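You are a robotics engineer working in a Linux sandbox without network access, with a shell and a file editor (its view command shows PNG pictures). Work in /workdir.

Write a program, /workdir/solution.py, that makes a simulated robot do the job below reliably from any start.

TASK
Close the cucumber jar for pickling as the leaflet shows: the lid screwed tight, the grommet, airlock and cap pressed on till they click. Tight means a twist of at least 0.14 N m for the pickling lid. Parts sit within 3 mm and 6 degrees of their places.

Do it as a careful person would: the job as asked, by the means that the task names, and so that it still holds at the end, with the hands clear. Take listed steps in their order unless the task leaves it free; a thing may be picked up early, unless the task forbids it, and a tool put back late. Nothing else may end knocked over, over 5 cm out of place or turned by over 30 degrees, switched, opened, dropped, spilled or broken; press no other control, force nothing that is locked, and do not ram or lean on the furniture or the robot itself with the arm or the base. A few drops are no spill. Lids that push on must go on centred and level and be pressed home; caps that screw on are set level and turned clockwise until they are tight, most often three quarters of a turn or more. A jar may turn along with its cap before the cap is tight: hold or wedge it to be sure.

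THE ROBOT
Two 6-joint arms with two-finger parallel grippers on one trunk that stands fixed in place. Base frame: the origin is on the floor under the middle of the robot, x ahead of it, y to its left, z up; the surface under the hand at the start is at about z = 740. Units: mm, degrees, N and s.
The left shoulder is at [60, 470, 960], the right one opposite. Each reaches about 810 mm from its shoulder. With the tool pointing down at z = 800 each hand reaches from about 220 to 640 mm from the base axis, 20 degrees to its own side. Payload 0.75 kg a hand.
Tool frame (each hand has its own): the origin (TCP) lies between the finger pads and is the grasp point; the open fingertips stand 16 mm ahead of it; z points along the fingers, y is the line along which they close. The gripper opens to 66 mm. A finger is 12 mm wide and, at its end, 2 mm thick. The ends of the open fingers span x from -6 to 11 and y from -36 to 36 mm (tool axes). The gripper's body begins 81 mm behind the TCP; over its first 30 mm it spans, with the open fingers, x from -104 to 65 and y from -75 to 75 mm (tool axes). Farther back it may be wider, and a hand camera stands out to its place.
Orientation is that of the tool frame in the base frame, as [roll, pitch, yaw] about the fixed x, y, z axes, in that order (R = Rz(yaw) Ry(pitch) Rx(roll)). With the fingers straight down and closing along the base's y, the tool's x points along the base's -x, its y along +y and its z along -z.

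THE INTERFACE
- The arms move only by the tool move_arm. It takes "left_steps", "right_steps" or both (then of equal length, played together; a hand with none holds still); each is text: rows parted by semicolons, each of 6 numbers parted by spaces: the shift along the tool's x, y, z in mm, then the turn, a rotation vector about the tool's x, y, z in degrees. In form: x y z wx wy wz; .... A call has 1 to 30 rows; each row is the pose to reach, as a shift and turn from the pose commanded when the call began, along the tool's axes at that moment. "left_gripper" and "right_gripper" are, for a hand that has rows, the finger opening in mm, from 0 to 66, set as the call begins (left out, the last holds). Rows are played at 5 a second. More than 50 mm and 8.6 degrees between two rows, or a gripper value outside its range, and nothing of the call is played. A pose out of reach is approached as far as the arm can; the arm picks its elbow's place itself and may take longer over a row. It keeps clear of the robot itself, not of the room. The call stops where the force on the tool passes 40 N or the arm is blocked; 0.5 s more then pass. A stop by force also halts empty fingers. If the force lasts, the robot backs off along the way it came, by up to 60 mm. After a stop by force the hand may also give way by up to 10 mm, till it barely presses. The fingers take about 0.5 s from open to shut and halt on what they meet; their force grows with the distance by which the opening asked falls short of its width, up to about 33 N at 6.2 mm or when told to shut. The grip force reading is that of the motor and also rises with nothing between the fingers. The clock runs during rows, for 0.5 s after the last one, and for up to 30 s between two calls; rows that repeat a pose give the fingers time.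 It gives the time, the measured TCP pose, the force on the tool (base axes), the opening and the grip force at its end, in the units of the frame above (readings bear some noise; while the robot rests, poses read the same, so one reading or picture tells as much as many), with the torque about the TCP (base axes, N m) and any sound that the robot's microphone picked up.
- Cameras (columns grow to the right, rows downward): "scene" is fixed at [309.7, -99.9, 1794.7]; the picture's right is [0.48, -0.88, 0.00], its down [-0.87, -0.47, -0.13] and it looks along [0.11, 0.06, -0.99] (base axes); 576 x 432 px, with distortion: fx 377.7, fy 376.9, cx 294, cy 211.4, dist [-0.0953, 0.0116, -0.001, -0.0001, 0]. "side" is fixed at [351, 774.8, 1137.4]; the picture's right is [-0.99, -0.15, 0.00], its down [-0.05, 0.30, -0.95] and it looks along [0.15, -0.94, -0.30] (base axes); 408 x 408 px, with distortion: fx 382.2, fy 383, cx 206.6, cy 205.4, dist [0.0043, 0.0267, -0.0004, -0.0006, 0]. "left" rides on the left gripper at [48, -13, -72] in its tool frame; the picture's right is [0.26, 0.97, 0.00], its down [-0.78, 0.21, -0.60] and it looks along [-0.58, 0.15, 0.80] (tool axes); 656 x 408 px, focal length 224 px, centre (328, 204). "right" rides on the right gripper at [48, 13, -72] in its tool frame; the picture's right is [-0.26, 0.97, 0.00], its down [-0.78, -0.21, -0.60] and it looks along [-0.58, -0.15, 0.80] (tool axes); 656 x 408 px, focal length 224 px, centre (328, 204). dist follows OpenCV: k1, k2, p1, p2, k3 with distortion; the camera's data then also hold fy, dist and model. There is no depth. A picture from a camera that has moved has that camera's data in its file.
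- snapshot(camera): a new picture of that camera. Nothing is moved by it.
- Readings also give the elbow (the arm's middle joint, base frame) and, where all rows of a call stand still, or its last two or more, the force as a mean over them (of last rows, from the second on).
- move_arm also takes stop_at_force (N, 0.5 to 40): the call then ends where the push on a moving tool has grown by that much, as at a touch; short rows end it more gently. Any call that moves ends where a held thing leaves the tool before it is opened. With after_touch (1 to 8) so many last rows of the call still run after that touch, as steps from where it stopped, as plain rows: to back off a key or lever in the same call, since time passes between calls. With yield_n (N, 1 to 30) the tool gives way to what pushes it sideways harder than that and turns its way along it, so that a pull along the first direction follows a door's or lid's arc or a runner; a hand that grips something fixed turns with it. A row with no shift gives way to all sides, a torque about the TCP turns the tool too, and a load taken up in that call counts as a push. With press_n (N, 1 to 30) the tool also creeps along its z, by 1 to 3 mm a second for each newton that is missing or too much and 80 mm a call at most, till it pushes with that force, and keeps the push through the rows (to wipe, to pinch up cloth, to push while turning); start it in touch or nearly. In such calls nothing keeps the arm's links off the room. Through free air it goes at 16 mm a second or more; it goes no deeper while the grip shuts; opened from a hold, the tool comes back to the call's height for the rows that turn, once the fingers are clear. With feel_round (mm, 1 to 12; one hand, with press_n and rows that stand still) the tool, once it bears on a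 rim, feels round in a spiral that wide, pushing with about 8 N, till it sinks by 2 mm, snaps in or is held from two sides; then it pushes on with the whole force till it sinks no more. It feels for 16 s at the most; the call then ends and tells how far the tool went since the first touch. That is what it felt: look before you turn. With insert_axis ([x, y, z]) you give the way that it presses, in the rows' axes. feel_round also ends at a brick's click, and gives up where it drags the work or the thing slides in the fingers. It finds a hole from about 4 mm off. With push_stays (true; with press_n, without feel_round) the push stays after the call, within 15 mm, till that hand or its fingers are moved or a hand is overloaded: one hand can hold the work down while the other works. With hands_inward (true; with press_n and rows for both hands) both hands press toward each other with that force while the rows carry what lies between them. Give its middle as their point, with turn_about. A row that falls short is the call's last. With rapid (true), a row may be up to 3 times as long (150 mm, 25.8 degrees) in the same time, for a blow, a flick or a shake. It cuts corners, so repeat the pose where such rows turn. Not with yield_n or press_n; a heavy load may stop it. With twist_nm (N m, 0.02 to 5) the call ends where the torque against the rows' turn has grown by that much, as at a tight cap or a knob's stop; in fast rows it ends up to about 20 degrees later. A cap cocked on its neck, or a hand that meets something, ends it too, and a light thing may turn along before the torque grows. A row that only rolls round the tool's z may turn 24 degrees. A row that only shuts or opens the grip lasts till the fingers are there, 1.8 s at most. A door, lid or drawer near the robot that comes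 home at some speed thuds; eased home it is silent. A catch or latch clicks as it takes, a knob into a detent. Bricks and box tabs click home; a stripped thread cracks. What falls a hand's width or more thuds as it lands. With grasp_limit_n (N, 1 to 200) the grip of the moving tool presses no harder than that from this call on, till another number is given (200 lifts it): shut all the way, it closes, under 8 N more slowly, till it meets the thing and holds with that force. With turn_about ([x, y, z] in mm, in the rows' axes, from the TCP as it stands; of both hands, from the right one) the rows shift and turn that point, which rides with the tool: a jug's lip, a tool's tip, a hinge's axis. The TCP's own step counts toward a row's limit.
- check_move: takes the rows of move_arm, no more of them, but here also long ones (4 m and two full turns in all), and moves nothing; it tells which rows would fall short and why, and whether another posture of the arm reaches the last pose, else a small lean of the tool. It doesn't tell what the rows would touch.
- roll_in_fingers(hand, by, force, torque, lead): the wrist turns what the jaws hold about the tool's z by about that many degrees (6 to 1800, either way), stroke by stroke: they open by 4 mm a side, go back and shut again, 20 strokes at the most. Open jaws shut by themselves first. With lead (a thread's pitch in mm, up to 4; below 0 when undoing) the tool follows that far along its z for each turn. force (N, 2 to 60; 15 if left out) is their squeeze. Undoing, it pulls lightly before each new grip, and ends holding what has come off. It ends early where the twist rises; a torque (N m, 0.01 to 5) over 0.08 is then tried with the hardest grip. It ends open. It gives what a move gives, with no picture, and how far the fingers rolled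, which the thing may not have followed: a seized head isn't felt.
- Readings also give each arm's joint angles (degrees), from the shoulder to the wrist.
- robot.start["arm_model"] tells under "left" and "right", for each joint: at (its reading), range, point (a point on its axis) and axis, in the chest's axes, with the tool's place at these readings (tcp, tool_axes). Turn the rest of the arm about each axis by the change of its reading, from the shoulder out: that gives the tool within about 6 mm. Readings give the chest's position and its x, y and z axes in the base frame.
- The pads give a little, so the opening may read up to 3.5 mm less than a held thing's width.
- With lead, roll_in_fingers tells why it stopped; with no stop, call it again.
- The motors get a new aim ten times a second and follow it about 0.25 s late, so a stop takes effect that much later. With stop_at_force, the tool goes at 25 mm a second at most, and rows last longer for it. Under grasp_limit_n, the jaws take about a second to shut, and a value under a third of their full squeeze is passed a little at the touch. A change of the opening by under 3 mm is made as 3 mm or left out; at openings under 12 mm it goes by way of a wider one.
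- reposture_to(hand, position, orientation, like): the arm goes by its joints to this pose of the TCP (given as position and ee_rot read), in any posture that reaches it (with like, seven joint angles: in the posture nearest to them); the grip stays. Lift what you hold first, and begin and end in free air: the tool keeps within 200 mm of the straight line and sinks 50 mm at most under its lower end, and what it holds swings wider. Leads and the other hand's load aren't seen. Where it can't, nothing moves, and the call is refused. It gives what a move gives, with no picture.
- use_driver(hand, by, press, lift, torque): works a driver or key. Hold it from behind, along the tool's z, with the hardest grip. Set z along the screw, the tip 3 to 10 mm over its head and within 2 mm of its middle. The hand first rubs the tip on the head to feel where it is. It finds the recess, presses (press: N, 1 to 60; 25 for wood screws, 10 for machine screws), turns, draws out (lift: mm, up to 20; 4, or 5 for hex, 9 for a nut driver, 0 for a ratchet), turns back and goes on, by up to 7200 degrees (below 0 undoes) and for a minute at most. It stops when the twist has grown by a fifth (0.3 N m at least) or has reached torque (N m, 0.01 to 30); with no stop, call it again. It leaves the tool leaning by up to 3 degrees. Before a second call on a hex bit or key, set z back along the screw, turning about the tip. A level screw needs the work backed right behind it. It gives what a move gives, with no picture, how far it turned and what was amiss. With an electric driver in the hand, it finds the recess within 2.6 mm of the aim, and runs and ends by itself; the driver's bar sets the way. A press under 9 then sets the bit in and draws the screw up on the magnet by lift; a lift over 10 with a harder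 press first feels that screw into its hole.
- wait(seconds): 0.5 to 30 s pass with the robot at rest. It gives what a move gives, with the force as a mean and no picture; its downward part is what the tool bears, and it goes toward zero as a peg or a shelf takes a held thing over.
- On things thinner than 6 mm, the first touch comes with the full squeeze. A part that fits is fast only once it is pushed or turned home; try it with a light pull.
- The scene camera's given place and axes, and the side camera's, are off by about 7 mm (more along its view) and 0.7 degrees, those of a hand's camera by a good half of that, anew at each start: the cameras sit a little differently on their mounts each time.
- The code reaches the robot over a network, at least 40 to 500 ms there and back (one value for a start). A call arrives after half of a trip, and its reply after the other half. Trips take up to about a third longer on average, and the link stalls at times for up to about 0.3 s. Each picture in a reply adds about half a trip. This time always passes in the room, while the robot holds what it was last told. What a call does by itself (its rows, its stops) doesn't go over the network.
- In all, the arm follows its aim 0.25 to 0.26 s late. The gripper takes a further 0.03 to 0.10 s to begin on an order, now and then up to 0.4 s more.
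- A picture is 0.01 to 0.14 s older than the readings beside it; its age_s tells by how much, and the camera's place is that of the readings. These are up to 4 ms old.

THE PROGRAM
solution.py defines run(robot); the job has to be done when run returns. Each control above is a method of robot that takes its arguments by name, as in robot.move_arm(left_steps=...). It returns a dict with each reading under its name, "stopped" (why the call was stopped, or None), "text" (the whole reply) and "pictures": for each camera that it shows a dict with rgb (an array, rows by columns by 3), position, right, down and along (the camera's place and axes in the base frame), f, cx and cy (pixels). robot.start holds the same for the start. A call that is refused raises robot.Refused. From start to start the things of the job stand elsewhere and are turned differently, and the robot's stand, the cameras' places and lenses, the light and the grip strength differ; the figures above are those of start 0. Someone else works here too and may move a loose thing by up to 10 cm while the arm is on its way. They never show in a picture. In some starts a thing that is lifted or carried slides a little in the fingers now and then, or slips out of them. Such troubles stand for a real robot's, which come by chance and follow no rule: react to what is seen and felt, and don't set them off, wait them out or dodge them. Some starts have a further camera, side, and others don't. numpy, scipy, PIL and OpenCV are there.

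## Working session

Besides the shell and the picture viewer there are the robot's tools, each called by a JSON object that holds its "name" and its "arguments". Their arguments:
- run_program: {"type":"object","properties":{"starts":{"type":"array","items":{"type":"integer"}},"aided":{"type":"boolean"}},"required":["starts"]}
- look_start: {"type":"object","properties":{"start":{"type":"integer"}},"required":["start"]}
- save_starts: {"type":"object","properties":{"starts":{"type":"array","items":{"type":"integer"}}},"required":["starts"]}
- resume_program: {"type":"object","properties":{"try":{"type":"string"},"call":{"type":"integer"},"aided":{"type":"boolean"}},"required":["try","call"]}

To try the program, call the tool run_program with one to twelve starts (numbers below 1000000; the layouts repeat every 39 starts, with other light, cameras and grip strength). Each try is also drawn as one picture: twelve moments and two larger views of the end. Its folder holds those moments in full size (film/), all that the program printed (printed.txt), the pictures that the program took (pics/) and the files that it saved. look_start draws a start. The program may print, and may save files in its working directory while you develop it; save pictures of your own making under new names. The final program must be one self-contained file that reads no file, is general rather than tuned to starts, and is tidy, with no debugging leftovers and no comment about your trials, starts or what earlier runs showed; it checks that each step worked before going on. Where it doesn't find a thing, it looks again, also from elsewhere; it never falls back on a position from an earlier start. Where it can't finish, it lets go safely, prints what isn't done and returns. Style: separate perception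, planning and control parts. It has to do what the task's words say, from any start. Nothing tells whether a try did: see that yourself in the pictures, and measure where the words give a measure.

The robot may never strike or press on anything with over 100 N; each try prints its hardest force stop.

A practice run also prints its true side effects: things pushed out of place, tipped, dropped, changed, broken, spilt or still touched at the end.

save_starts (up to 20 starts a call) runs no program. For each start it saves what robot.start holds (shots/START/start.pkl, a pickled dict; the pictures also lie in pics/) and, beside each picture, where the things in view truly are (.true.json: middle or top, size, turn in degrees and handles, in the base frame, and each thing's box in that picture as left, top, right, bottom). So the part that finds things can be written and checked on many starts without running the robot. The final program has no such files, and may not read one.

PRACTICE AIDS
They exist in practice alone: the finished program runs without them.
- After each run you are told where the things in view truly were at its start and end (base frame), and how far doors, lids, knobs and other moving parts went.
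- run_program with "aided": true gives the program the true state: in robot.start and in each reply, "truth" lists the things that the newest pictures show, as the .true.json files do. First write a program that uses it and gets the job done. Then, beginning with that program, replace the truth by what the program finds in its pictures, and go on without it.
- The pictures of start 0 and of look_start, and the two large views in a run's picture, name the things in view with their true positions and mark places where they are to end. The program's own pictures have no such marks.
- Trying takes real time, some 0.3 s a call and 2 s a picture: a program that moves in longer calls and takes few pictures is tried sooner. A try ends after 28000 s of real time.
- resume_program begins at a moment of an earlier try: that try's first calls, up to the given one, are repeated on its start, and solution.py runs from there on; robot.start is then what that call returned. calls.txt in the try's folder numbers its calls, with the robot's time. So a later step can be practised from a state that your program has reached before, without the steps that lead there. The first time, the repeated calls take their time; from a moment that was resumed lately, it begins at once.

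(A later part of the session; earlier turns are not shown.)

```bash
cd /workdir; cat dev/src/20_perception.py
```

```text
# =============================================================================================
# Perception: pictures, outlines and the calibration of the arms
# =============================================================================================

# Edges of a finger in the tool frame, y counted outward from its pad, and a hull round it.
FINGER_EDGES = np.array([[16.02, 16.65, -20.0], [7.99, 0.66, 18.51], [-2.04, 0.26, 17.51],
                         [-23.34, 5.92, -45.0]])
FINGER_HULL = np.vstack([FINGER_EDGES, [[18, 20, -24], [20, 34, -28], [22, 44, -45], [22, 6, -50],
                                        [-24, 6, -75], [0, 60, -60]]])
TABLE_GRID = np.stack(np.meshgrid(np.arange(160.0, 780, 4), np.arange(-620.0, 540, 4), [0.0]),
                      axis=-1).reshape(-1, 3)


def gauss_newton(errors, start, mean, stiffness, scale, rounds=2):
    """Robust least squares with a Gaussian prior; errors(x) has one row per measurement."""
    x = np.array(start, float)
    for _ in range(rounds):
        error = errors(x)
        slope = np.stack([errors(x + 1e-3 * step) - error for step in np.eye(len(x))], -1) * 1e3
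        weight = 1 / np.sqrt(1 + np.sum(error**2, axis=1, keepdims=True) / scale**2)
        slope = (slope * weight[..., None]).reshape(-1, len(x))
        information = slope.T @ slope
        x -= np.linalg.solve(information + stiffness,
                             slope.T @ (error * weight).ravel() + stiffness @ (x - mean))
    return x, information


def hand_camera(side):
    """The nominal place and axes of a hand's camera in its tool frame."""
    s = SIDES[side]
    along = unit(np.array([-0.5767, -0.1528 * s, 0.8025]))
    down = unit(np.cross(along, [-0.256 * s, 0.9667, 0.0]))
    return np.array([48.2, 12.8 * s, -72.1]), np.column_stack([np.cross(down, along), down, along])


def both_fingers(points, opening):
    points = points + [0.0, opening / 2, 0.0]
    return np.stack([points, points * [1, -1, 1]])


def sample(image, pixels):
    grid = pixels.reshape(-1, pixels.shape[-2], 2).astype(np.float32)
    parts = [cv2.remap(image, part, None, cv2.INTER_LINEAR, borderMode=cv2.BORDER_CONSTANT)
             for part in np.array_split(grid, len(grid) // 30000 + 1)]
    return np.concatenate(parts).reshape(pixels.shape[:-1] + image.shape[2:])


class View:
    """A picture and where it was taken from; Rig.aim puts in the calibrated pose."""

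    def __init__(self, camera, picture):
        self.camera = camera
        self.q = self.opening = None           # of the arm, if the camera rides on one
        self.image = cv2.GaussianBlur(picture["rgb"].astype(np.float32), (0, 0), 0.6)
        given = np.column_stack([picture["right"], picture["down"], picture["along"]])
        self.given_axes = self.axes = Rotation.from_matrix(given).as_matrix()
        self.given_place = self.place = np.array(picture["position"], float)
        self.given_focal = self.focal = np.array([picture["f"], picture.get("fy", picture["f"])])
        self.centre = np.array([picture["cx"], picture["cy"]]) - 0.5
        self.distortion = picture.get("dist")
        self.wood, self.free, self.cache = None, None, {}

    def project(self, points):
        local = (points - self.place) @ self.axes
        flat = np.clip(local[..., :2] / np.maximum(local[..., 2:], 1.0), -20, 20)
        if self.distortion is not None:
            squared = np.minimum(np.sum(flat**2, axis=-1, keepdims=True), 1.5)
            flat = flat * (1 + self.distortion[0] * squared + self.distortion[1] * squared**2)
        return flat * self.focal + self.centre

    def pixel_size(self, point):
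        return max((point - self.place) @ self.axes[:, 2], 20.0) / self.focal[0]

    def tones(self):
        red, green, blue = cv2.split(np.log(self.image + 12))
        return np.dstack([red - green, blue - green, green])

    def likeness(self, colour):
        """For each pixel, how well it fits a range of colour, from 0 to 1."""
        if colour not in self.cache:
            if "tones" not in self.cache:
                self.cache["tones"] = self.tones() - self.wood
            low, high = np.float32(colour)
            tones = self.cache["tones"]
            excess = (tones - np.clip(tones, low, high)) / np.float32([0.04, 0.05, 0.12])
            self.cache[colour] = np.exp(-0.5 * np.einsum("ijk,ijk->ij", excess, excess))
        return self.cache[colour]

    def paint(self, mask, points):
        """Blanks the convex outline of some points in a mask."""
        if np.min((points - self.place) @ self.axes[:, 2]) > 1:
            hull = cv2.convexHull(np.round(self.project(points)).astype(np.int32))
            cv2.fillConvexPoly(mask, hull, 0)

    def free_of(self, things):
        """The mask of what neither the fingers nor these things hide."""
        mask = self.free.copy()
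        for thing in things:
            rings = thing.hull(24)
            for pair in zip(rings, rings[1:]):
                self.paint(mask, np.vstack(pair))
        return cv2.erode(mask, np.ones((5, 5)), borderValue=0)

    def normals(self, points, tangents):
        """Directions in the picture across lines through these points."""
        return unit(self.project(points + 0.5 * tangents) - self.project(points))[:, ::-1] * [1, -1]

    def edges(self, points, tangents, reach):
        """The edge nearest to each point, within reach pixels: its pixel, normal and strength."""
        pixels, normals = self.project(points), self.normals(points, tangents)
        along = normals[:, ::-1] * [-1, 1]
        offsets = 0.5 * np.arange(-round(2 * reach) - 2, round(2 * reach) + 3)
        line = pixels[:, None] + normals[:, None] * offsets[:, None]
        colours = sum(sample(self.image, line + k * along[:, None]) for k in (-1, 0, 1)) / 3
        slope = np.linalg.norm(colours[:, 2:] - colours[:, :-2], axis=2)
        before, here, after, offsets = slope[:, :-2], slope[:, 1:-1], slope[:, 2:], offsets[2:-2]
        peaks = (here >= before) & (here >= after) & (here > 3)
        best = np.argmax(peaks * here * np.exp(-0.5 * (offsets / reach)**2), axis=1)
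        before, here, after = (a[np.arange(len(best)), best] for a in (before, here, after))
        bend = np.minimum(before - 2 * here + after, -1e-6)
        finer = np.clip(0.25 * (before - after) / bend, -0.3, 0.3)
        found = pixels + normals * (offsets[best] + finer)[:, None]
        return found, normals, peaks.any(axis=1) * np.minimum(here / 15, 1)


def wood_tone(views):
    """The table's colour as one camera shows it; other colours are judged against it."""
    tones = np.vstack([view.tones()[::4, ::4].reshape(-1, 3) for view in views])
    woody = (np.abs(tones[:, 0] - 0.4) < 0.26) & (np.abs(tones[:, 1] + 0.55) < 0.3)
    return np.median(tones[woody], axis=0)


def outline(thing, eye, spacing):
    """Points and tangents of the edges that show from the eye, and which of them are contours."""
    shape = thing.shape
    local = (eye - thing.foot) @ frame_along(thing.axis)
    distance, facing = np.hypot(local[0], local[1]), np.arctan2(local[1], local[0])
    corners = np.array(shape.profile, float)
    runs = np.roll(corners, -1, axis=0) - corners
    normals = unit(runs[:, ::-1] * [1, -1])
    rows = []

    def circle(radius):
        return np.linspace(0, 2 * np.pi, int(np.clip(2 * np.pi * radius / spacing, 16, 90)), False)

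    for i, (radius, height) in enumerate(corners):
        if radius > 0 and not shape.clear:
            angle = circle(radius)
            first, second = (n[0] * (distance * np.cos(angle) - radius) + n[1] * (local[2] - height)
                             > 0 for n in (normals[i - 1], normals[i]))
            shows = first | second if runs[i] @ normals[i - 1] < 0 else first & second
            rows += [(radius, height, a, 0, 0, c) for a, c in zip(angle[shows], (first ^ second)[shows])]
        if normals[i, 0] > 0.3:
            cosine = (radius - normals[i, 1] / normals[i, 0] * (local[2] - height)) / max(distance, 1e-6)
            count = int(min(np.linalg.norm(runs[i]) / spacing, 30)) if abs(cosine) < 1 else 0
            rows += [(*(corners[i] + runs[i] * (k + 0.5) / count), sign * np.arccos(cosine), *runs[i], 1)
                     for k in range(count) for sign in (-1, 1)]
    for radius, height in shape.rings:
        rows += [(radius, height, a, 0, 0, 1) for a in circle(radius)]
    radius, height, angle, outward, upward, contour = np.array(rows, float).T
    angle = angle + facing
    points = thing.points(radius, height, angle)
    onward = thing.points(radius + 1e-3 * outward, height + 1e-3 * upward,
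                          angle + 1e-3 * ((outward == 0) & (upward == 0)))
    shows = np.ones(len(points), bool) if shape.clear else ~hides(thing, points, eye)
    return points[shows], unit(onward - points)[shows], contour[shows] > 0


def hides(thing, points, eye):
    """Whether the thing itself lies between each of its points and the eye."""
    shape = thing.shape
    section = np.zeros((int(shape.height * 4) + 9, int(shape.radius * 4) + 9), np.float32)
    cv2.fillPoly(section, [np.round(np.array(shape.profile) * 4 + [0, 4]).astype(np.int32)], 1)
    steps = np.arange(1, np.hypot(shape.height, 2 * shape.radius), 1.2)[:, None]
    rays = (points - thing.foot)[:, None] + unit(eye - points)[:, None] * steps
    height = rays @ thing.axis
    radius = np.sqrt(np.maximum(np.sum(rays**2, axis=-1) - height**2, 0))
    inside = sample(cv2.erode(section, np.ones((3, 3))), np.stack([radius, height + 1], -1) * 4)
    return inside.max(axis=1) > 0.5


def skin(thing):
    """Points spread evenly just inside the part's surface."""
    corners = np.array(thing.shape.profile, float)
    area = np.linalg.norm(np.diff(corners, axis=0), axis=1) * (corners[1:, 0] + corners[:-1, 0])
    share = np.r_[0, np.cumsum(area + 1e-6)] / area.sum()
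    where = (np.arange(40) + 0.5) / 40
    radius, height = (np.interp(where, share, column) for column in corners.T)
    return thing.points(0.85 * radius, height, 2.4 * np.arange(40))


def surround(thing):
    """A level ring of points a little outside the part."""
    hull = thing.hull().reshape(-1, 3) - thing.middle
    angle = np.linspace(0, 2 * np.pi, 20, endpoint=False)
    ways = np.column_stack([np.cos(angle), np.sin(angle), 0 * angle])
    support = hull[np.argmax(hull @ ways.T, axis=0)] * [1, 1, 0]
    return thing.middle + support + ways * (7 + 0.3 * np.ptp(hull[:, 2]))


def table_scores(view, thing, shifts):
    """How well the part, shifted over the table, fits the colours of a view; NaN where unseen."""
    def mean(points, *colours):
        pixels = view.project(points + shifts[:, None])
        free = sample(view.free, pixels)
        total = np.where(free.mean(axis=1) > 0.6, free.sum(axis=1), np.nan)
        return [np.sum(free * sample(view.likeness(c), pixels), axis=1) / total for c in colours]

    inside, = mean(skin(thing), thing.shape.colour)
    alike, wood = mean(surround(thing), thing.shape.colour, WOOD_COLOUR)
    return inside * np.minimum(wood / 0.45, 1) - alike


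def search_table(views, poses, taken=()):
    """Shifts these poses of a part from the origin all over the table, judging them by colour.

    Gives the best pose and its mean score in the views.
    """
    start, shape = poses[0], poses[0].shape
    votes, voters = np.zeros((2, len(TABLE_GRID)))
    for view in views:
        pixels = view.project(start.middle + TABLE_GRID)[:, None]
        width = int(shape.radius / view.pixel_size(np.array([400, 0, TABLE_Z]))) // 2 * 2 + 3
        patches = cv2.blur(view.likeness(shape.colour), (min(width, 31),) * 2)
        near_wood = cv2.blur(view.likeness(WOOD_COLOUR), (min(4 * width, 99),) * 2) > 0.15
        votes += sample(patches * near_wood * view.free, pixels)[:, 0]
        voters += sample(view.free, pixels)[:, 0]
    hopeful = votes > 0.25 * voters + 0.03 * len(views)
    for other in taken:
        hopeful &= np.linalg.norm((TABLE_GRID - other.middle)[:, :2], axis=1) > other.shape.radius
    shifts = TABLE_GRID[hopeful]
    best = (None, 0.0)
    for thing in poses if len(shifts) else ():
        scores = np.array([table_scores(view, thing, shifts) for view in views])
        scores = np.nansum(scores, axis=0) / (np.isfinite(scores).sum(axis=0) + 0.1 * len(views))
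        if scores.max() > best[1]:
            best = (thing.moved(shifts[np.argmax(scores)]), scores.max())
    return best


@dataclass(frozen=True)
class Fit:
    """A part's pose as one view shows it."""
    thing: Thing
    support: float             # share of the visible contour that lies on an edge
    visible: float             # share of the contour that is in sight
    length: int                # how many points of the contour are in sight
    colour: float              # share of the visible body that has the part's colour
    surprise: float            # the squared distance from the guess, in likely errors
    information: np.ndarray    # of the middle's place, from the edges alone

    @property
    def good(self):
        return self.support > 0.55 and self.support * self.visible > 0.2 and self.colour > 0.3

    def evidence(self):
        """Grows with the edges that this pose explains, for telling unlike poses apart."""
        return (self.support - 0.42) * self.length

    def merit(self):
        return self.good + self.support + 0.3 * self.colour - 0.005 * self.surprise


def displaced(points, middle, moves):
    """Points shifted and turned about a middle, by one move (mm, degrees) or each of many."""
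    turns = np.swapaxes(turn(moves[..., 3:]), -1, -2)
    return middle + moves[..., None, :3] + (points - middle) @ turns


class Matcher:
    """Matches a part's outline to a view.

    Each row of spread is one likely error of the guess; x tells how much there is of each.
    """

    def __init__(self, view, guess, spread, cover):
        self.view, self.guess, self.spread = view, guess, spread
        self.free = view.free_of(cover)
        self.pixel = view.pixel_size(guess.middle)
        self.colour = view.likeness(guess.shape.colour)

    def posed(self, x):
        guess = self.guess
        foot, tip = displaced(np.array([guess.foot, guess.at(1.0)]), guess.middle, x @ self.spread)
        return Thing(guess.shape, foot, tip - foot)

    def mean_in_sight(self, values, pixels):
        seen = sample(self.free, pixels)
        return np.sum(seen * values, axis=1) / (seen.sum(axis=1) + 5)

    def merits(self, thing, moves, reach):
        """For each move, how much the picture changes across the contour, within reach pixels."""
        view = self.view
        points, tangents, contour = outline(thing, view.place, max(3 * self.pixel, 2))
        points, tangents = points[contour], tangents[contour]
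        across = reach * view.normals(points, tangents)
        pixels = view.project(displaced(points, thing.middle, moves))

        def change(image):
            return sample(image, pixels + across) - sample(image, pixels - across)

        merit = np.minimum(np.linalg.norm(change(view.image), axis=-1) / (10 + 8 * reach), 1)
        if not thing.shape.clear:
            merit += np.abs(change(self.colour))
        body = view.project(displaced(skin(thing), thing.middle, moves))
        return (self.mean_in_sight(merit, pixels)
                + min(reach / 3, 1) * self.mean_in_sight(sample(self.colour, body), body))

    def search(self):
        """The x that does best among random ones, drawn from ever narrower ranges."""
        x, random = np.zeros(len(self.spread)), np.random.default_rng(0)
        doubt = np.linalg.norm(self.spread[:, :3], axis=1).max() / self.pixel
        breadth, lengths = 1.5, np.linspace(0, 1, 300)[:, None]**0.5
        for reach in [r for r in (12, 6, 3, 1.5) if r < 0.7 * doubt] + [0.8, 0.8]:
            steps = random.normal(size=(300, len(x))) * lengths * breadth
            merit = self.merits(self.posed(x), steps @ self.spread, reach)
            merit -= 0.005 * np.sum((x + steps)**2, axis=1)
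            x = x + steps[np.argsort(merit)[-3:]].mean(axis=0)
            breadth = min(0.6 * breadth, 2 * reach / doubt)
        return x

    def refine(self, x):
        """The fit that comes of drawing the outline from x to the edges nearest to it."""
        view, shape = self.view, self.guess.shape
        for reach in (1, 1) if shape.clear else (2.5, 1.5, 1.5):
            thing = self.posed(x)
            points, tangents, contour = outline(thing, view.place, 2.5 * self.pixel)
            sight = sample(self.free, view.project(points)[None])[0] > 0.9
            found, normals, strength = view.edges(points, tangents, reach)
            weight = sight * strength * np.where(contour, 1, 0.5)
            weight *= 3 / np.sqrt(max(weight.sum() / 25, 1))
            scale = weight.max() + 1e-6

            def errors(move):
                miss = view.project(displaced(points, thing.middle, move)) - found
                return (weight * np.sum(miss * normals, axis=1))[:, None]

            step, _ = gauss_newton(lambda change: errors(change @ self.spread), 0 * x, -x,
                                   np.eye(len(x)), 0.3 * reach * scale)
            x = x + step
        _, information = gauss_newton(errors, step @ self.spread, 0, np.eye(6), 0.5 * scale, 1)
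        thing = self.posed(x)
        body = view.project(skin(thing))[None]
        colour = sample(self.colour * self.free, body).sum() / max(sample(self.free, body).sum(), 3)
        return Fit(thing, *self.support(thing), colour, x @ x, information[:3, :3])

    def support(self, thing):
        """The share of the contour in sight that lies on an edge, and how much is in sight."""
        points, tangents, contour = outline(thing, self.view.place, 2.5 * self.pixel)
        points, tangents = points[contour], tangents[contour]
        pixels, slack = self.view.project(points), max(0.9, thing.shape.haze / self.pixel)
        sight = sample(self.free, pixels[None])[0] > 0.9
        found, _, strength = self.view.edges(points, tangents, slack + 0.6)
        close = np.linalg.norm(found - pixels, axis=1) < slack
        borne_out = np.sum(sight * close * np.minimum(2 * strength, 1))
        return borne_out / max(sight.sum(), 8), sight.mean(), sight.sum()


def fit_outline(view, guess, spread, cover=()):
    """The better of two fits: the one nearest to the guess, and the one that a search finds."""
    matcher = Matcher(view, guess, spread, cover)
    return max(map(matcher.refine, (np.zeros(len(spread)), matcher.search())), key=Fit.merit)


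def stem_contrast(view, airlock):
    """How much bluer the picture is on the airlock's stem than beside it; 0 if out of sight."""
    stem = airlock.at(np.arange(3.0, 18, 2)[:, None])
    across = 10 * unit(np.cross(airlock.axis, airlock.foot - view.place))
    pixels = view.project(np.array([stem, stem + across, stem - across]))
    red, _, blue = np.moveaxis(np.log(sample(view.image, pixels) + 12), -1, 0)
    on, *beside = np.mean(blue - red, axis=1)
    return (on - max(beside)) * (sample(view.free, pixels).min() > 0.5)


def spread_of(level=0.0, height=0.0, lean=0.0, heading=0.0):
    """Likely errors of a pose in the room, in mm and degrees."""
    rows = np.diag([level, level, height, lean, lean, heading]).astype(float)
    return rows[rows.any(axis=1)]


@dataclass
class Sighting:
    """Where a camera saw a landmark, in the camera's own frame."""
    view: View
    landmark: int
    point: np.ndarray
    root: np.ndarray           # turns an error of the point into units of its scatter


class Rig:
    """What is known of the errors of the arms and cameras, refined by every sighting.

    Each camera has 16 values: 6 joint offsets, the shift of its arm's base, the shift and turn
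    on its mount, and the error of its focal length in percent.
    """
    HAND_DOUBT = np.array([0.8, 0.35, 0.35, 2.5, 2.5, 2.5, 6, 6, 4, 3.3, 3.3, 3.3, .3, .3, .3, .4])
    FIXED_DOUBT = np.array([1e-3] * 9 + [9, 9, 9, 0.7, 0.7, 0.7, 0.5])

    def __init__(self):
        self.forget()

    def forget(self):
        doubts = {"left": self.HAND_DOUBT, "right": self.HAND_DOUBT, "scene": self.FIXED_DOUBT}
        self.values = {camera: np.zeros(16) for camera in doubts}
        self.priors = {camera: (np.zeros(16), np.diag(doubt**-2.0)) for camera, doubt in doubts.items()}
        self.wood, self.landmarks, self.sightings = {}, [], []

    def chain(self, side, q):
        """The true elbow, wrist, TCP and tool axes at these readings."""
        *points, axes = arm_chain(side, q + self.values[side][:6])
        return *(point + self.values[side][6:9] for point in points), axes

    def tool(self, side, q):
        return self.chain(side, q)[2:]

    def joints(self, side, tcp, axes):
        """The readings at which the tool truly has this pose."""
        return arm_joints(side, tcp - self.values[side][6:9], axes) - self.values[side][:6]

    def mount(self, side, values=None):
        values = self.values[side] if values is None else values
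        place, axes = hand_camera(side)
        return place + values[9:12], turn(values[12:15]) @ axes

    def camera_poses(self, views, values):
        camera = views[0].camera
        if camera not in SIDES:
            return (np.array([view.given_place for view in views]) + values[9:12],
                    turn(values[12:15]) @ np.array([view.given_axes for view in views]))
        _, _, tcp, tool = arm_chain(camera, np.array([view.q for view in views]) + values[:6])
        place, axes = self.mount(camera, values)
        return tcp + values[6:9] + tool @ place, tool @ axes

    def aim(self, view):
        """Gives a view its calibrated pose, its reference colour and the mask of the fingers."""
        values = self.values[view.camera]
        (view.place,), (view.axes,) = self.camera_poses([view], values)
        view.focal = view.given_focal * (1 + values[15] / 100)
        view.wood = self.wood[view.camera]
        view.free = np.ones(view.image.shape[:2], np.float32)
        if view.camera in SIDES:
            tcp, axes = self.tool(view.camera, view.q)
            for hull in both_fingers(FINGER_HULL, view.opening):
                view.paint(view.free, tcp + hull @ axes.T)
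        return view

    def learn_mount(self, views):
        """Finds how a hand's camera sits on its mount from the edges of the open fingers."""
        side, view = views[0].camera, copy(views[0])
        view.image = np.mean([v.image for v in views], axis=0)
        runs = np.diff(FINGER_EDGES, axis=0)
        picks = [(i, t) for i, line in enumerate(((.1, .93, 20), (.25, .75, 8), (.06, .9, 26)))
                 for t in np.linspace(*line)]
        points = both_fingers(np.array([FINGER_EDGES[i] + t * runs[i] for i, t in picks]), view.opening)
        tangents = both_fingers(unit(runs[[i for i, _ in picks]]), 0)
        points, tangents = points.reshape(-1, 3), tangents.reshape(-1, 3)

        def pixels(values):
            view.place, view.axes = self.mount(side, values)
            view.focal = view.given_focal * (1 + values[15] / 100)
            return view.project(points)

        values = np.zeros(16)
        outward = unit(pixels(values) - view.project(points + tangents))[:, ::-1] * [-1, 1]
        outward *= np.repeat([2.5, -2.5], len(picks))[:, None]
        shifts = np.stack(np.meshgrid(*[np.arange(-11.0, 12)] * 2, np.arange(-10.5, 11, 1.5)), -1).reshape(-1, 1, 3)
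        light, trial = np.log(view.image.max(axis=2) + 20), view.project(points - shifts)
        steps = sample(light, trial + outward) - sample(light, trial - outward)
        values[9:12] = shifts[np.argmax(np.abs(steps.mean(axis=1))), 0]
        mean, stiffness = self.priors[side]
        for reach in (5, 3, 2, 2):
            pixels(values)
            found, normals, strength = view.edges(points, tangents, reach)
            values, information = gauss_newton(
                lambda x: (1.5 * strength * np.sum((pixels(x) - found) * normals, axis=1))[:, None],
                values, mean, stiffness, reach / 3)
        self.values[side], self.priors[side] = values, (values, stiffness + information)

    def add_landmark(self, point):
        self.landmarks.append(np.array(point, float))
        return len(self.landmarks) - 1

    def add_sighting(self, view, landmark, thing, information=None):
        ray = thing.middle - view.place
        pixel = view.pixel_size(thing.middle)
        along = np.outer(unit(ray), unit(ray))
        depth = 0.5 + 0.4 * pixel * np.linalg.norm(ray) / thing.shape.radius
        if information is None:
            scatter = (2 + pixel)**2 * np.eye(3) + (0.2 * np.linalg.norm(ray))**2 * along
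        else:
            scatter = np.linalg.inv(information + 1e-4 * np.eye(3)) + (0.2 + 0.2 * pixel)**2 * np.eye(3) + depth**2 * along
        root = np.linalg.cholesky(np.linalg.inv(view.axes.T @ scatter @ view.axes)).T
        point = ray @ view.axes * np.r_[view.focal / view.given_focal, 1]
        self.sightings.append(Sighting(view, landmark, point, root))

    def adjust(self, scales=(2.5,)):
        """Refits the errors and the landmarks to all sightings; returns each one's misfit."""
        cameras = list(self.values)
        groups = [[s for s in self.sightings if s.view.camera == camera] for camera in cameras]
        heights = np.array(self.landmarks)[:, 2]
        size = 16 * len(cameras)

        def errors(x):
            marks, rows = np.column_stack([x[size:].reshape(-1, 2), heights]), []
            for group, values in zip(groups, x[:size].reshape(-1, 16)):
                if group:
                    places, axes = self.camera_poses([s.view for s in group], values)
                    local = np.einsum("ni,nij->nj", marks[[s.landmark for s in group]] - places, axes)
                    local[:, :2] *= 1 + values[15] / 100
                    rows.append(np.einsum("nij,nj->ni", [s.root for s in group], local - [s.point for s in group]))
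            return np.vstack(rows)

        marks = np.array(self.landmarks)[:, :2].ravel()
        x = np.concatenate([*self.values.values(), marks])
        mean = np.concatenate([*(self.priors[camera][0] for camera in cameras), marks])
        stiffness = block_diag(*(self.priors[camera][1] for camera in cameras), 1e-4 * np.eye(len(marks)))
        for scale in scales:
            x, _ = gauss_newton(errors, x, mean, stiffness, scale)
        self.values = dict(zip(cameras, x[:size].reshape(-1, 16)))
        self.landmarks = list(np.column_stack([x[size:].reshape(-1, 2), heights]))
        return np.linalg.norm(errors(x), axis=1)
```

```bash
cd /workdir; cat dev/src/25_world.py dev/src/40_control.py
```

```text
@dataclass(frozen=True)
class Leaflet:
    """The leaflet's foot line on the table: its middle and the way that the sheet leans."""
    foot: np.ndarray
    away: np.ndarray
    half_width: float


def find_leaflet(view, things):
    grid = np.stack(np.meshgrid(np.arange(380.0, 900, 4), np.arange(-520.0, 520, 4), [TABLE_Z]),
                    axis=-1)[:, :, 0]
    white = sample(view.likeness(WHITE_COLOUR) * view.free_of(things), view.project(grid)) > 0.3
    white = cv2.morphologyEx(white.astype(np.uint8), cv2.MORPH_OPEN, np.ones((3, 3)))
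    white = cv2.morphologyEx(white, cv2.MORPH_CLOSE, np.ones((5, 5)))
    count, labels, stats, _ = cv2.connectedComponentsWithStats(white)
    if count < 2 or stats[1:, cv2.CC_STAT_AREA].max() < 400:
        return None
    cells = grid[labels == 1 + np.argmax(stats[1:, cv2.CC_STAT_AREA])]

    def front(away):
        return cells[cells @ away < np.percentile(cells @ away, 0.3) + 20]

    away = max(about(2, np.arange(-40.0, 41))[:, :, 0], key=lambda way: len(front(way)))
    across = np.cross(UP, away)
    low, high = np.percentile(front(away) @ across, [0, 100])
    foot = away * np.min(front(away) @ away) + across * (low + high) / 2 + TABLE_Z * UP
    return Leaflet(foot, away, max((high - low) / 2, 210.0))


class World:
    """Where the things are: those on the table, and the stack of parts in and on the jar."""

    GUIDES = (PRESS, WEIGHT, LID, FLOAT, CAP)

    def __init__(self):
        self.rig = Rig()
        self.things, self.marks, self.stack, self.leaflet = {}, {}, [JAR], None

    def others(self, *shapes):
        return [thing for shape, thing in self.things.items() if shape not in shapes]

    def put(self, thing):
        """Records a new pose; earlier sightings of the part no longer tell where it is."""
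        self.things[thing.shape] = thing
        self.marks.pop(thing.shape, None)

    def remove(self, shape):
        self.things.pop(shape, None)
        self.marks.pop(shape, None)

    @property
    def anchor(self):
        """The part of the stack that shows best where the jar stands."""
        return next(shape for shape in (LID, WEIGHT, PRESS, JAR) if shape in self.stack)

    def move_stack(self, anchor):
        """Records a new pose of the anchor; the rest of the stack follows it over the table."""
        shift = (anchor.foot - self.things.get(anchor.shape, anchor).foot) * LEVEL
        for shape in self.stack:
            self.put(anchor if shape is anchor.shape else self.things[shape].moved(shift))

    def calibrate(self, views):
        """Learns the rig's errors from the fingers and from the parts of the plainest colours.

        Tells whether enough of these parts were in sight.
        """
        rig = self.rig
        rig.forget()
        self.things, self.marks = {}, {}
        for camera in rig.values:
            own = [view for view in views if view.camera == camera]
            rig.wood[camera] = wood_tone(own)
            if camera in SIDES:
                rig.learn_mount(own)
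        for view in views:
            rig.aim(view)
        for shape in self.GUIDES:
            found = [(view, *search_table([view], [resting(shape)])) for view in views]
            found = [each for each in found if each[2] > 0.45]
            if len(found) < 2:
                continue
            middles = np.array([thing.middle for _, thing, _ in found])
            votes = np.exp(-(np.linalg.norm(middles - middles[:, None], axis=2) / 80)**2)
            votes = max(votes * [score**2 for _, _, score in found], key=np.sum)
            self.things[shape] = resting(shape, votes @ middles / votes.sum())
            self.marks[shape] = rig.add_landmark(self.things[shape].middle)
            for (view, thing, _), vote in zip(found, votes):
                if vote > 0.05:
                    rig.add_sighting(view, self.marks[shape], thing)
        if len(self.marks) < 3:
            return False
        self.adjust(views, (20, 8, 3))
        for doubt in (4.0, 1.5):
            rig.sightings = []
            for view in views:
                self.sight(view, self.marks, doubt)
            self.adjust(views)
        return True

    def adjust(self, views, scales=(2.5,)):
        self.rig.adjust(scales)
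        for shape, mark in self.marks.items():
            thing = self.things[shape]
            self.things[shape] = thing.moved(self.rig.landmarks[mark] - thing.middle)
        for view in views:
            self.rig.aim(view)

    def over_jar(self, thing):
        return JAR in self.things and level_length(thing.middle - self.things[JAR].foot) < 45

    def cover(self, view, thing, held=None):
        """The things that may hide part of this one in a view."""
        def nearer(other):
            if self.over_jar(thing) and self.over_jar(other):
                return order.index(other.shape) > order.index(thing.shape)
            return (np.linalg.norm((other.middle - view.place)[:2])
                    < np.linalg.norm((thing.middle - view.place)[:2]))

        order = (BLOCK, JAR) + PARTS
        cover = [other for other in self.others(thing.shape) if nearer(other)]
        return cover + ([held.carried(*self.rig.tool(view.camera, view.q))] if held else [])

    def fit(self, view, thing, spread, held=None):
        """The part's outline fitted in a view, or None if it is out of sight there."""
        cover = self.cover(view, thing, held)
        points, _, contour = outline(thing, view.place, 5)
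        if np.mean(sample(view.free_of(cover), view.project(points[contour])[None])) < 0.25:
            return None
        return fit_outline(view, thing, spread, cover)

    def fit_either_way(self, views, thing, spread, trust=0.0):
        """Fits in the views that show the part, turned end for end if it lies so and fits better."""
        guesses = [(thing, trust)]
        if abs(thing.axis[2]) < 0.05:
            middle = 2 * skin(thing).mean(axis=0) - thing.middle
            guesses.append((resting(thing.shape, middle, -thing.axis), 0.0))
        options = []
        for guess, merit in guesses:
            fits = {view: fit for view in views if (fit := self.fit(view, guess, spread))}
            merit += sum(fit.support**2 for fit in fits.values())
            if thing.shape is AIRLOCK:
                merit += sum(stem_contrast(view, fit.thing) for view, fit in fits.items())
            options.append((merit, list(fits.values())))
        return max(options, key=lambda option: option[0])[1]

    def sight(self, view, shapes, doubt):
        """Adds what a view shows of the landmarks to the calibration."""
        for shape in shapes:
            fit = self.fit(view, self.things[shape], spread_of(doubt, doubt))
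            if fit and fit.good:
                self.rig.add_sighting(view, self.marks[shape], fit.thing, fit.information)

    def identify(self, thing, views):
        """Of all the ways that a part may rest at this place, the one that fits best, or None."""
        options = []
        for pose in table_poses(thing.shape, thing.shape.leans, thing.middle):
            fits = [self.fit(view, pose, spread_of(4, 1.2, 0, 6 * pose.lying)) for view in views]
            options.append([fit for fit in fits if fit])
        fits = max(options, key=lambda fits: sum(map(Fit.evidence, fits)))
        fit = max(fits, key=Fit.evidence, default=None)
        return fit.thing if fit and fit.good else None

    def search(self, poses, views):
        """Looks all over the table for a part in one of these poses; gives it as found, or None."""
        shape = poses[0].shape
        taken = self.others(shape, *(self.stack if shape in self.stack else ()))
        thing, score = search_table(views, poses, taken)
        if score < 0.3:
            return None
        if shape is BLOCK:
            return thing
        fits = self.fit_either_way(views, thing, spread_of(4, 0.5, 0, 8 * thing.lying))
        found = [fit.thing for fit in fits if fit.good]
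        if not found:
            return self.identify(thing, views) if len(poses) > 1 else None
        axis = unit(np.median([each.axis for each in found], axis=0))
        middle = np.r_[np.median([each.middle for each in found], axis=0)[:2], thing.middle[2]]
        return Thing(shape, middle - axis * shape.height / 2, axis)
# =============================================================================================
# Control: moving the soft arms
# =============================================================================================

JOINT_STIFFNESS = np.array([1.4, 4.4, 4.1, 1.5, 2.0, 1.0])         # N m per degree
JOINT_FRICTION = np.array([0.22, 0.68, 0.38, 0.06, 0.06, 0.22])    # in degrees of command
ROW_SHIFT, ROW_TURN, MOST_ROWS = 45.0, 8.0, 30
SETTLING_TIME = 0.3            # pictures lag, and an arm still sways when its move ends


def gravity_lead(q):
    """How far the command has to lead the joints to bear the arm's weight."""
    upper, fore = np.sin(np.radians([q[1] + 11.0, q[1] + q[2]]))
    return np.array([0.0, -1.15 * upper - 0.45 * fore, -0.35 * fore, 0.0, -0.25, 0.0])


def push_lead(side, q, push, point):
    """How far the command has to lead for a point of the tool to push straight down."""
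    return -push * np.degrees(arm_jacobian(side, q, point)[2]) / 1000 / JOINT_STIFFNESS


def row_lengths(side, path):
    """How many rows of the greatest length it takes from each point of a joint path to the next."""
    _, _, tcp, axes = arm_chain(side, path)
    shift = np.linalg.norm(np.diff(tcp, axis=0), axis=1)
    swing = np.linalg.norm(rotvec_of(axes[1:] @ np.swapaxes(axes[:-1], 1, 2)), axis=1)
    return np.maximum(shift / ROW_SHIFT, swing / ROW_TURN) + 1e-9


def interpolated(path, marks, at):
    """The joint angles at some marks, of a path whose points have the given marks."""
    return np.column_stack([np.interp(at, marks, joint) for joint in np.transpose(path)])


def in_reach(path):
    if not np.isfinite(path).all():
        raise Trouble("a pose is out of reach")


class Arm:
    """One arm's readings, and the joint angles that it is thought to be commanded to."""

    def __init__(self, side, reply):
        self.side = side
        self.read(reply)
        self.mounts = []           # where each picture put the camera in the tool frame
        self.bias = np.zeros(6)    # the lead that is needed beyond gravity_lead
        self.restart()

    def restart(self):
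        """At the start and after a stop, the arm is commanded to stay where it is."""
        self.command = self.holding(self.q)
        self.drag = np.zeros(6)    # how far each joint's friction is taken up, from -1 to 1

    def read(self, reply):
        axes = Rotation.from_euler("xyz", reply[self.side + "_ee_rot"], degrees=True).as_matrix()
        self.q = arm_joints(self.side, np.array(reply[self.side + "_position"], float), axes)
        self.opening = reply[self.side + "_grip_width"]
        self.squeeze = reply[self.side + "_grip_force"]
        self.force = np.array(reply.get(self.side + "_mean force", reply[self.side + "_ft_force"]))
        self.torque = np.array(reply[self.side + "_torque"], float)

    def read_view(self, view):
        """A picture brings no readings, but its camera's given pose tells the joint angles."""
        axes = view.given_axes @ hand_camera(self.side)[1].T
        self.mounts.append((view.given_place - arm_chain(self.side, self.q)[2]) @ axes)
        tcp = view.given_place - axes @ np.median(self.mounts, axis=0)
        self.q = arm_joints(self.side, tcp, axes)
        view.q, view.opening = self.q, self.opening

    def holding(self, q):
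        """The command under which the joints rest at q without any strain."""
        return q + gravity_lead(q) + self.bias

    def learn_bias(self):
        self.bias += 0.5 * (self.command - JOINT_FRICTION * self.drag - self.holding(self.q))

    def steps(self, commands):
        """The rows that take the command through these joint angles; they then count as sent."""
        _, _, tcp, axes = arm_chain(self.side, np.vstack([self.command, commands]))
        rows = np.hstack([(tcp[1:] - tcp[0]) @ axes[0], rotvec_of(axes[0].T @ axes[1:])])
        for change in np.diff(np.vstack([self.command, commands]), axis=0):
            self.drag = np.clip(self.drag + change / JOINT_FRICTION, -1, 1)
        self.command = np.array(commands[-1])
        return "; ".join(" ".join(f"{value:.3f}" for value in row) for row in rows)

    def commands_along(self, path, push=0.0, point=(0.0, 0.0, 0.0)):
        """Commands for a joint path, led by what weight, friction and a push will hold back."""
        commands = []
        for before, q in zip([self.q, *path], path):
            lead = push_lead(self.side, q, push, point)
            way = np.tanh((q - before + np.clip(lead, -0.3, 0.3)) / 0.2)
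            commands.append(self.holding(q) + lead + JOINT_FRICTION * way)
        return commands


class Body:
    """The robot's two arms, its cameras and its microphone."""

    def __init__(self, robot):
        self.robot = robot
        self.arms = {side: Arm(side, robot.start) for side in SIDES}
        self.clicks = 0            # how many fits were heard to snap in and not to pop out again
        self.leaning = False       # whether an arm leant on something during the last move
        self.slipping = False      # whether that move ended as a held thing left its place

    def listen(self, reply):
        heard = str(reply.get("heard"))
        self.clicks += heard.count("snap") + heard.count("click") - heard.count("pop")
        return reply

    def send(self, commands, opening=None, **options):
        """Plays joint commands, given for each arm that moves; tells why they stopped, if so."""
        paths = {side: in_reach([self.arms[side].command, *rows]) for side, rows in commands.items()}
        lengths = np.max([row_lengths(side, path) for side, path in paths.items()], axis=0)
        marks = np.concatenate([row + np.linspace(0, 1, int(length / 1.04) + 2)[1:]
                                for row, length in enumerate(lengths)])
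        self.leaning = False
        for batch in np.array_split(marks, (len(marks) - 1) // MOST_ROWS + 1):
            for side, path in paths.items():
                rows = interpolated(path, np.arange(len(path)), batch)
                options[side + "_steps"] = self.arms[side].steps(rows)
                if opening is not None:
                    options[side + "_gripper"] = float(opening)
            reply = self.listen(self.robot.move_arm(**options))
            self.leaning |= "leant on" in reply["text"]
            self.slipping = "left the tool" in str(reply["stopped"])
            for arm in self.arms.values():
                arm.read(reply)
            if reply["stopped"]:
                for side in paths:
                    self.arms[side].restart()
                return reply["stopped"]
        return None

    def travel(self, paths, opening=None):
        """Moves one arm or both through free air along joint paths, easing into the end."""
        fine, marks = {}, {}
        for side, path in paths.items():
            corners = [self.arms[side].command, *self.arms[side].commands_along(in_reach(path))]
            fine[side] = np.vstack([np.linspace(a, b, 40) for a, b in zip(corners, corners[1:])])
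            marks[side] = np.r_[0.0, np.cumsum(row_lengths(side, fine[side]))]
        length = max(0.3, *(each[-1] for each in marks.values()))
        rows = int(np.ceil(length + 0.6))
        shares = np.r_[np.linspace(0, 1 - min(0.25 / length, 0.4), rows + 1)[1:], 1.0]
        stopped = self.send({side: interpolated(fine[side], marks[side], shares * marks[side][-1])
                             for side in paths}, opening)
        if stopped:
            raise Trouble(f"the arm did not get there: {stopped}")
        for side in paths:
            self.arms[side].learn_bias()

    def bear(self, side, path, push, point, **options):
        """Follows a fine joint path while a point of the tool pushes straight down."""
        arm = self.arms[side]
        commands = arm.commands_along(in_reach(path), push, point)
        return self.send({side: [(arm.command + commands[0]) / 2, *commands]}, **options)

    def relax(self, side):
        """Takes all strain off the joints where they stand."""
        arm = self.arms[side]
        self.send({side: np.linspace(arm.command, arm.holding(arm.q), 4)[1:]})

    def grip(self, side, opening, rows=2, **options):
        self.send({side: [self.arms[side].command] * rows}, opening, **options)

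    def miss(self, side, goal, point):
        """How far a point of the tool is from where it would be at the goal's joint angles."""
        _, _, tcp, axes = arm_chain(side, in_reach([goal, self.arms[side].q]))
        return np.subtract(*(tcp + axes @ point))

    def nudge(self, side, goal, point, height_weight=0.7):
        """Moves a point of the tool a short way to its goal, sparing joints that would reverse."""
        arm = self.arms[side]
        slope = arm_jacobian(side, arm.q, point)
        weights = np.array([2.0, 2.0, height_weight, 1.2, 1.2, 0.3])
        wanted = np.r_[self.miss(side, goal, point), slope[3:] @ (goal - arm.q)] * weights
        slope = slope * weights[:, None]
        options = []
        for used in product((0, 1), repeat=3):
            part = slope * np.r_[used, 1, 1, 1]
            change = np.linalg.solve(part.T @ part + 0.3 * np.eye(6), part.T @ wanted)
            slack = np.tanh(np.abs(change) / 0.03) * JOINT_FRICTION * (np.sign(change) - arm.drag)
            doubt = part * (0.25 * np.abs(slack) + 0.06)
            options.append((np.sum((wanted - part @ change)**2) + np.sum(doubt**2), change + slack))
        change = min(options, key=lambda option: option[0])[1]
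        rows = int(np.linalg.norm(wanted[:3] / weights[:3]) / 8) + 1
        shares = np.r_[1:rows + 1, rows] / rows
        stopped = self.send({side: arm.command + np.outer(shares, change)})
        if stopped and not self.slipping:
            raise Trouble(f"the hand has met something: {stopped}")

    def picture(self, camera):
        time.sleep(SETTLING_TIME)
        view = View(camera, self.listen(self.robot.snapshot(camera=camera))["pictures"][camera])
        if camera in SIDES:
            self.arms[camera].read_view(view)
        return view
```

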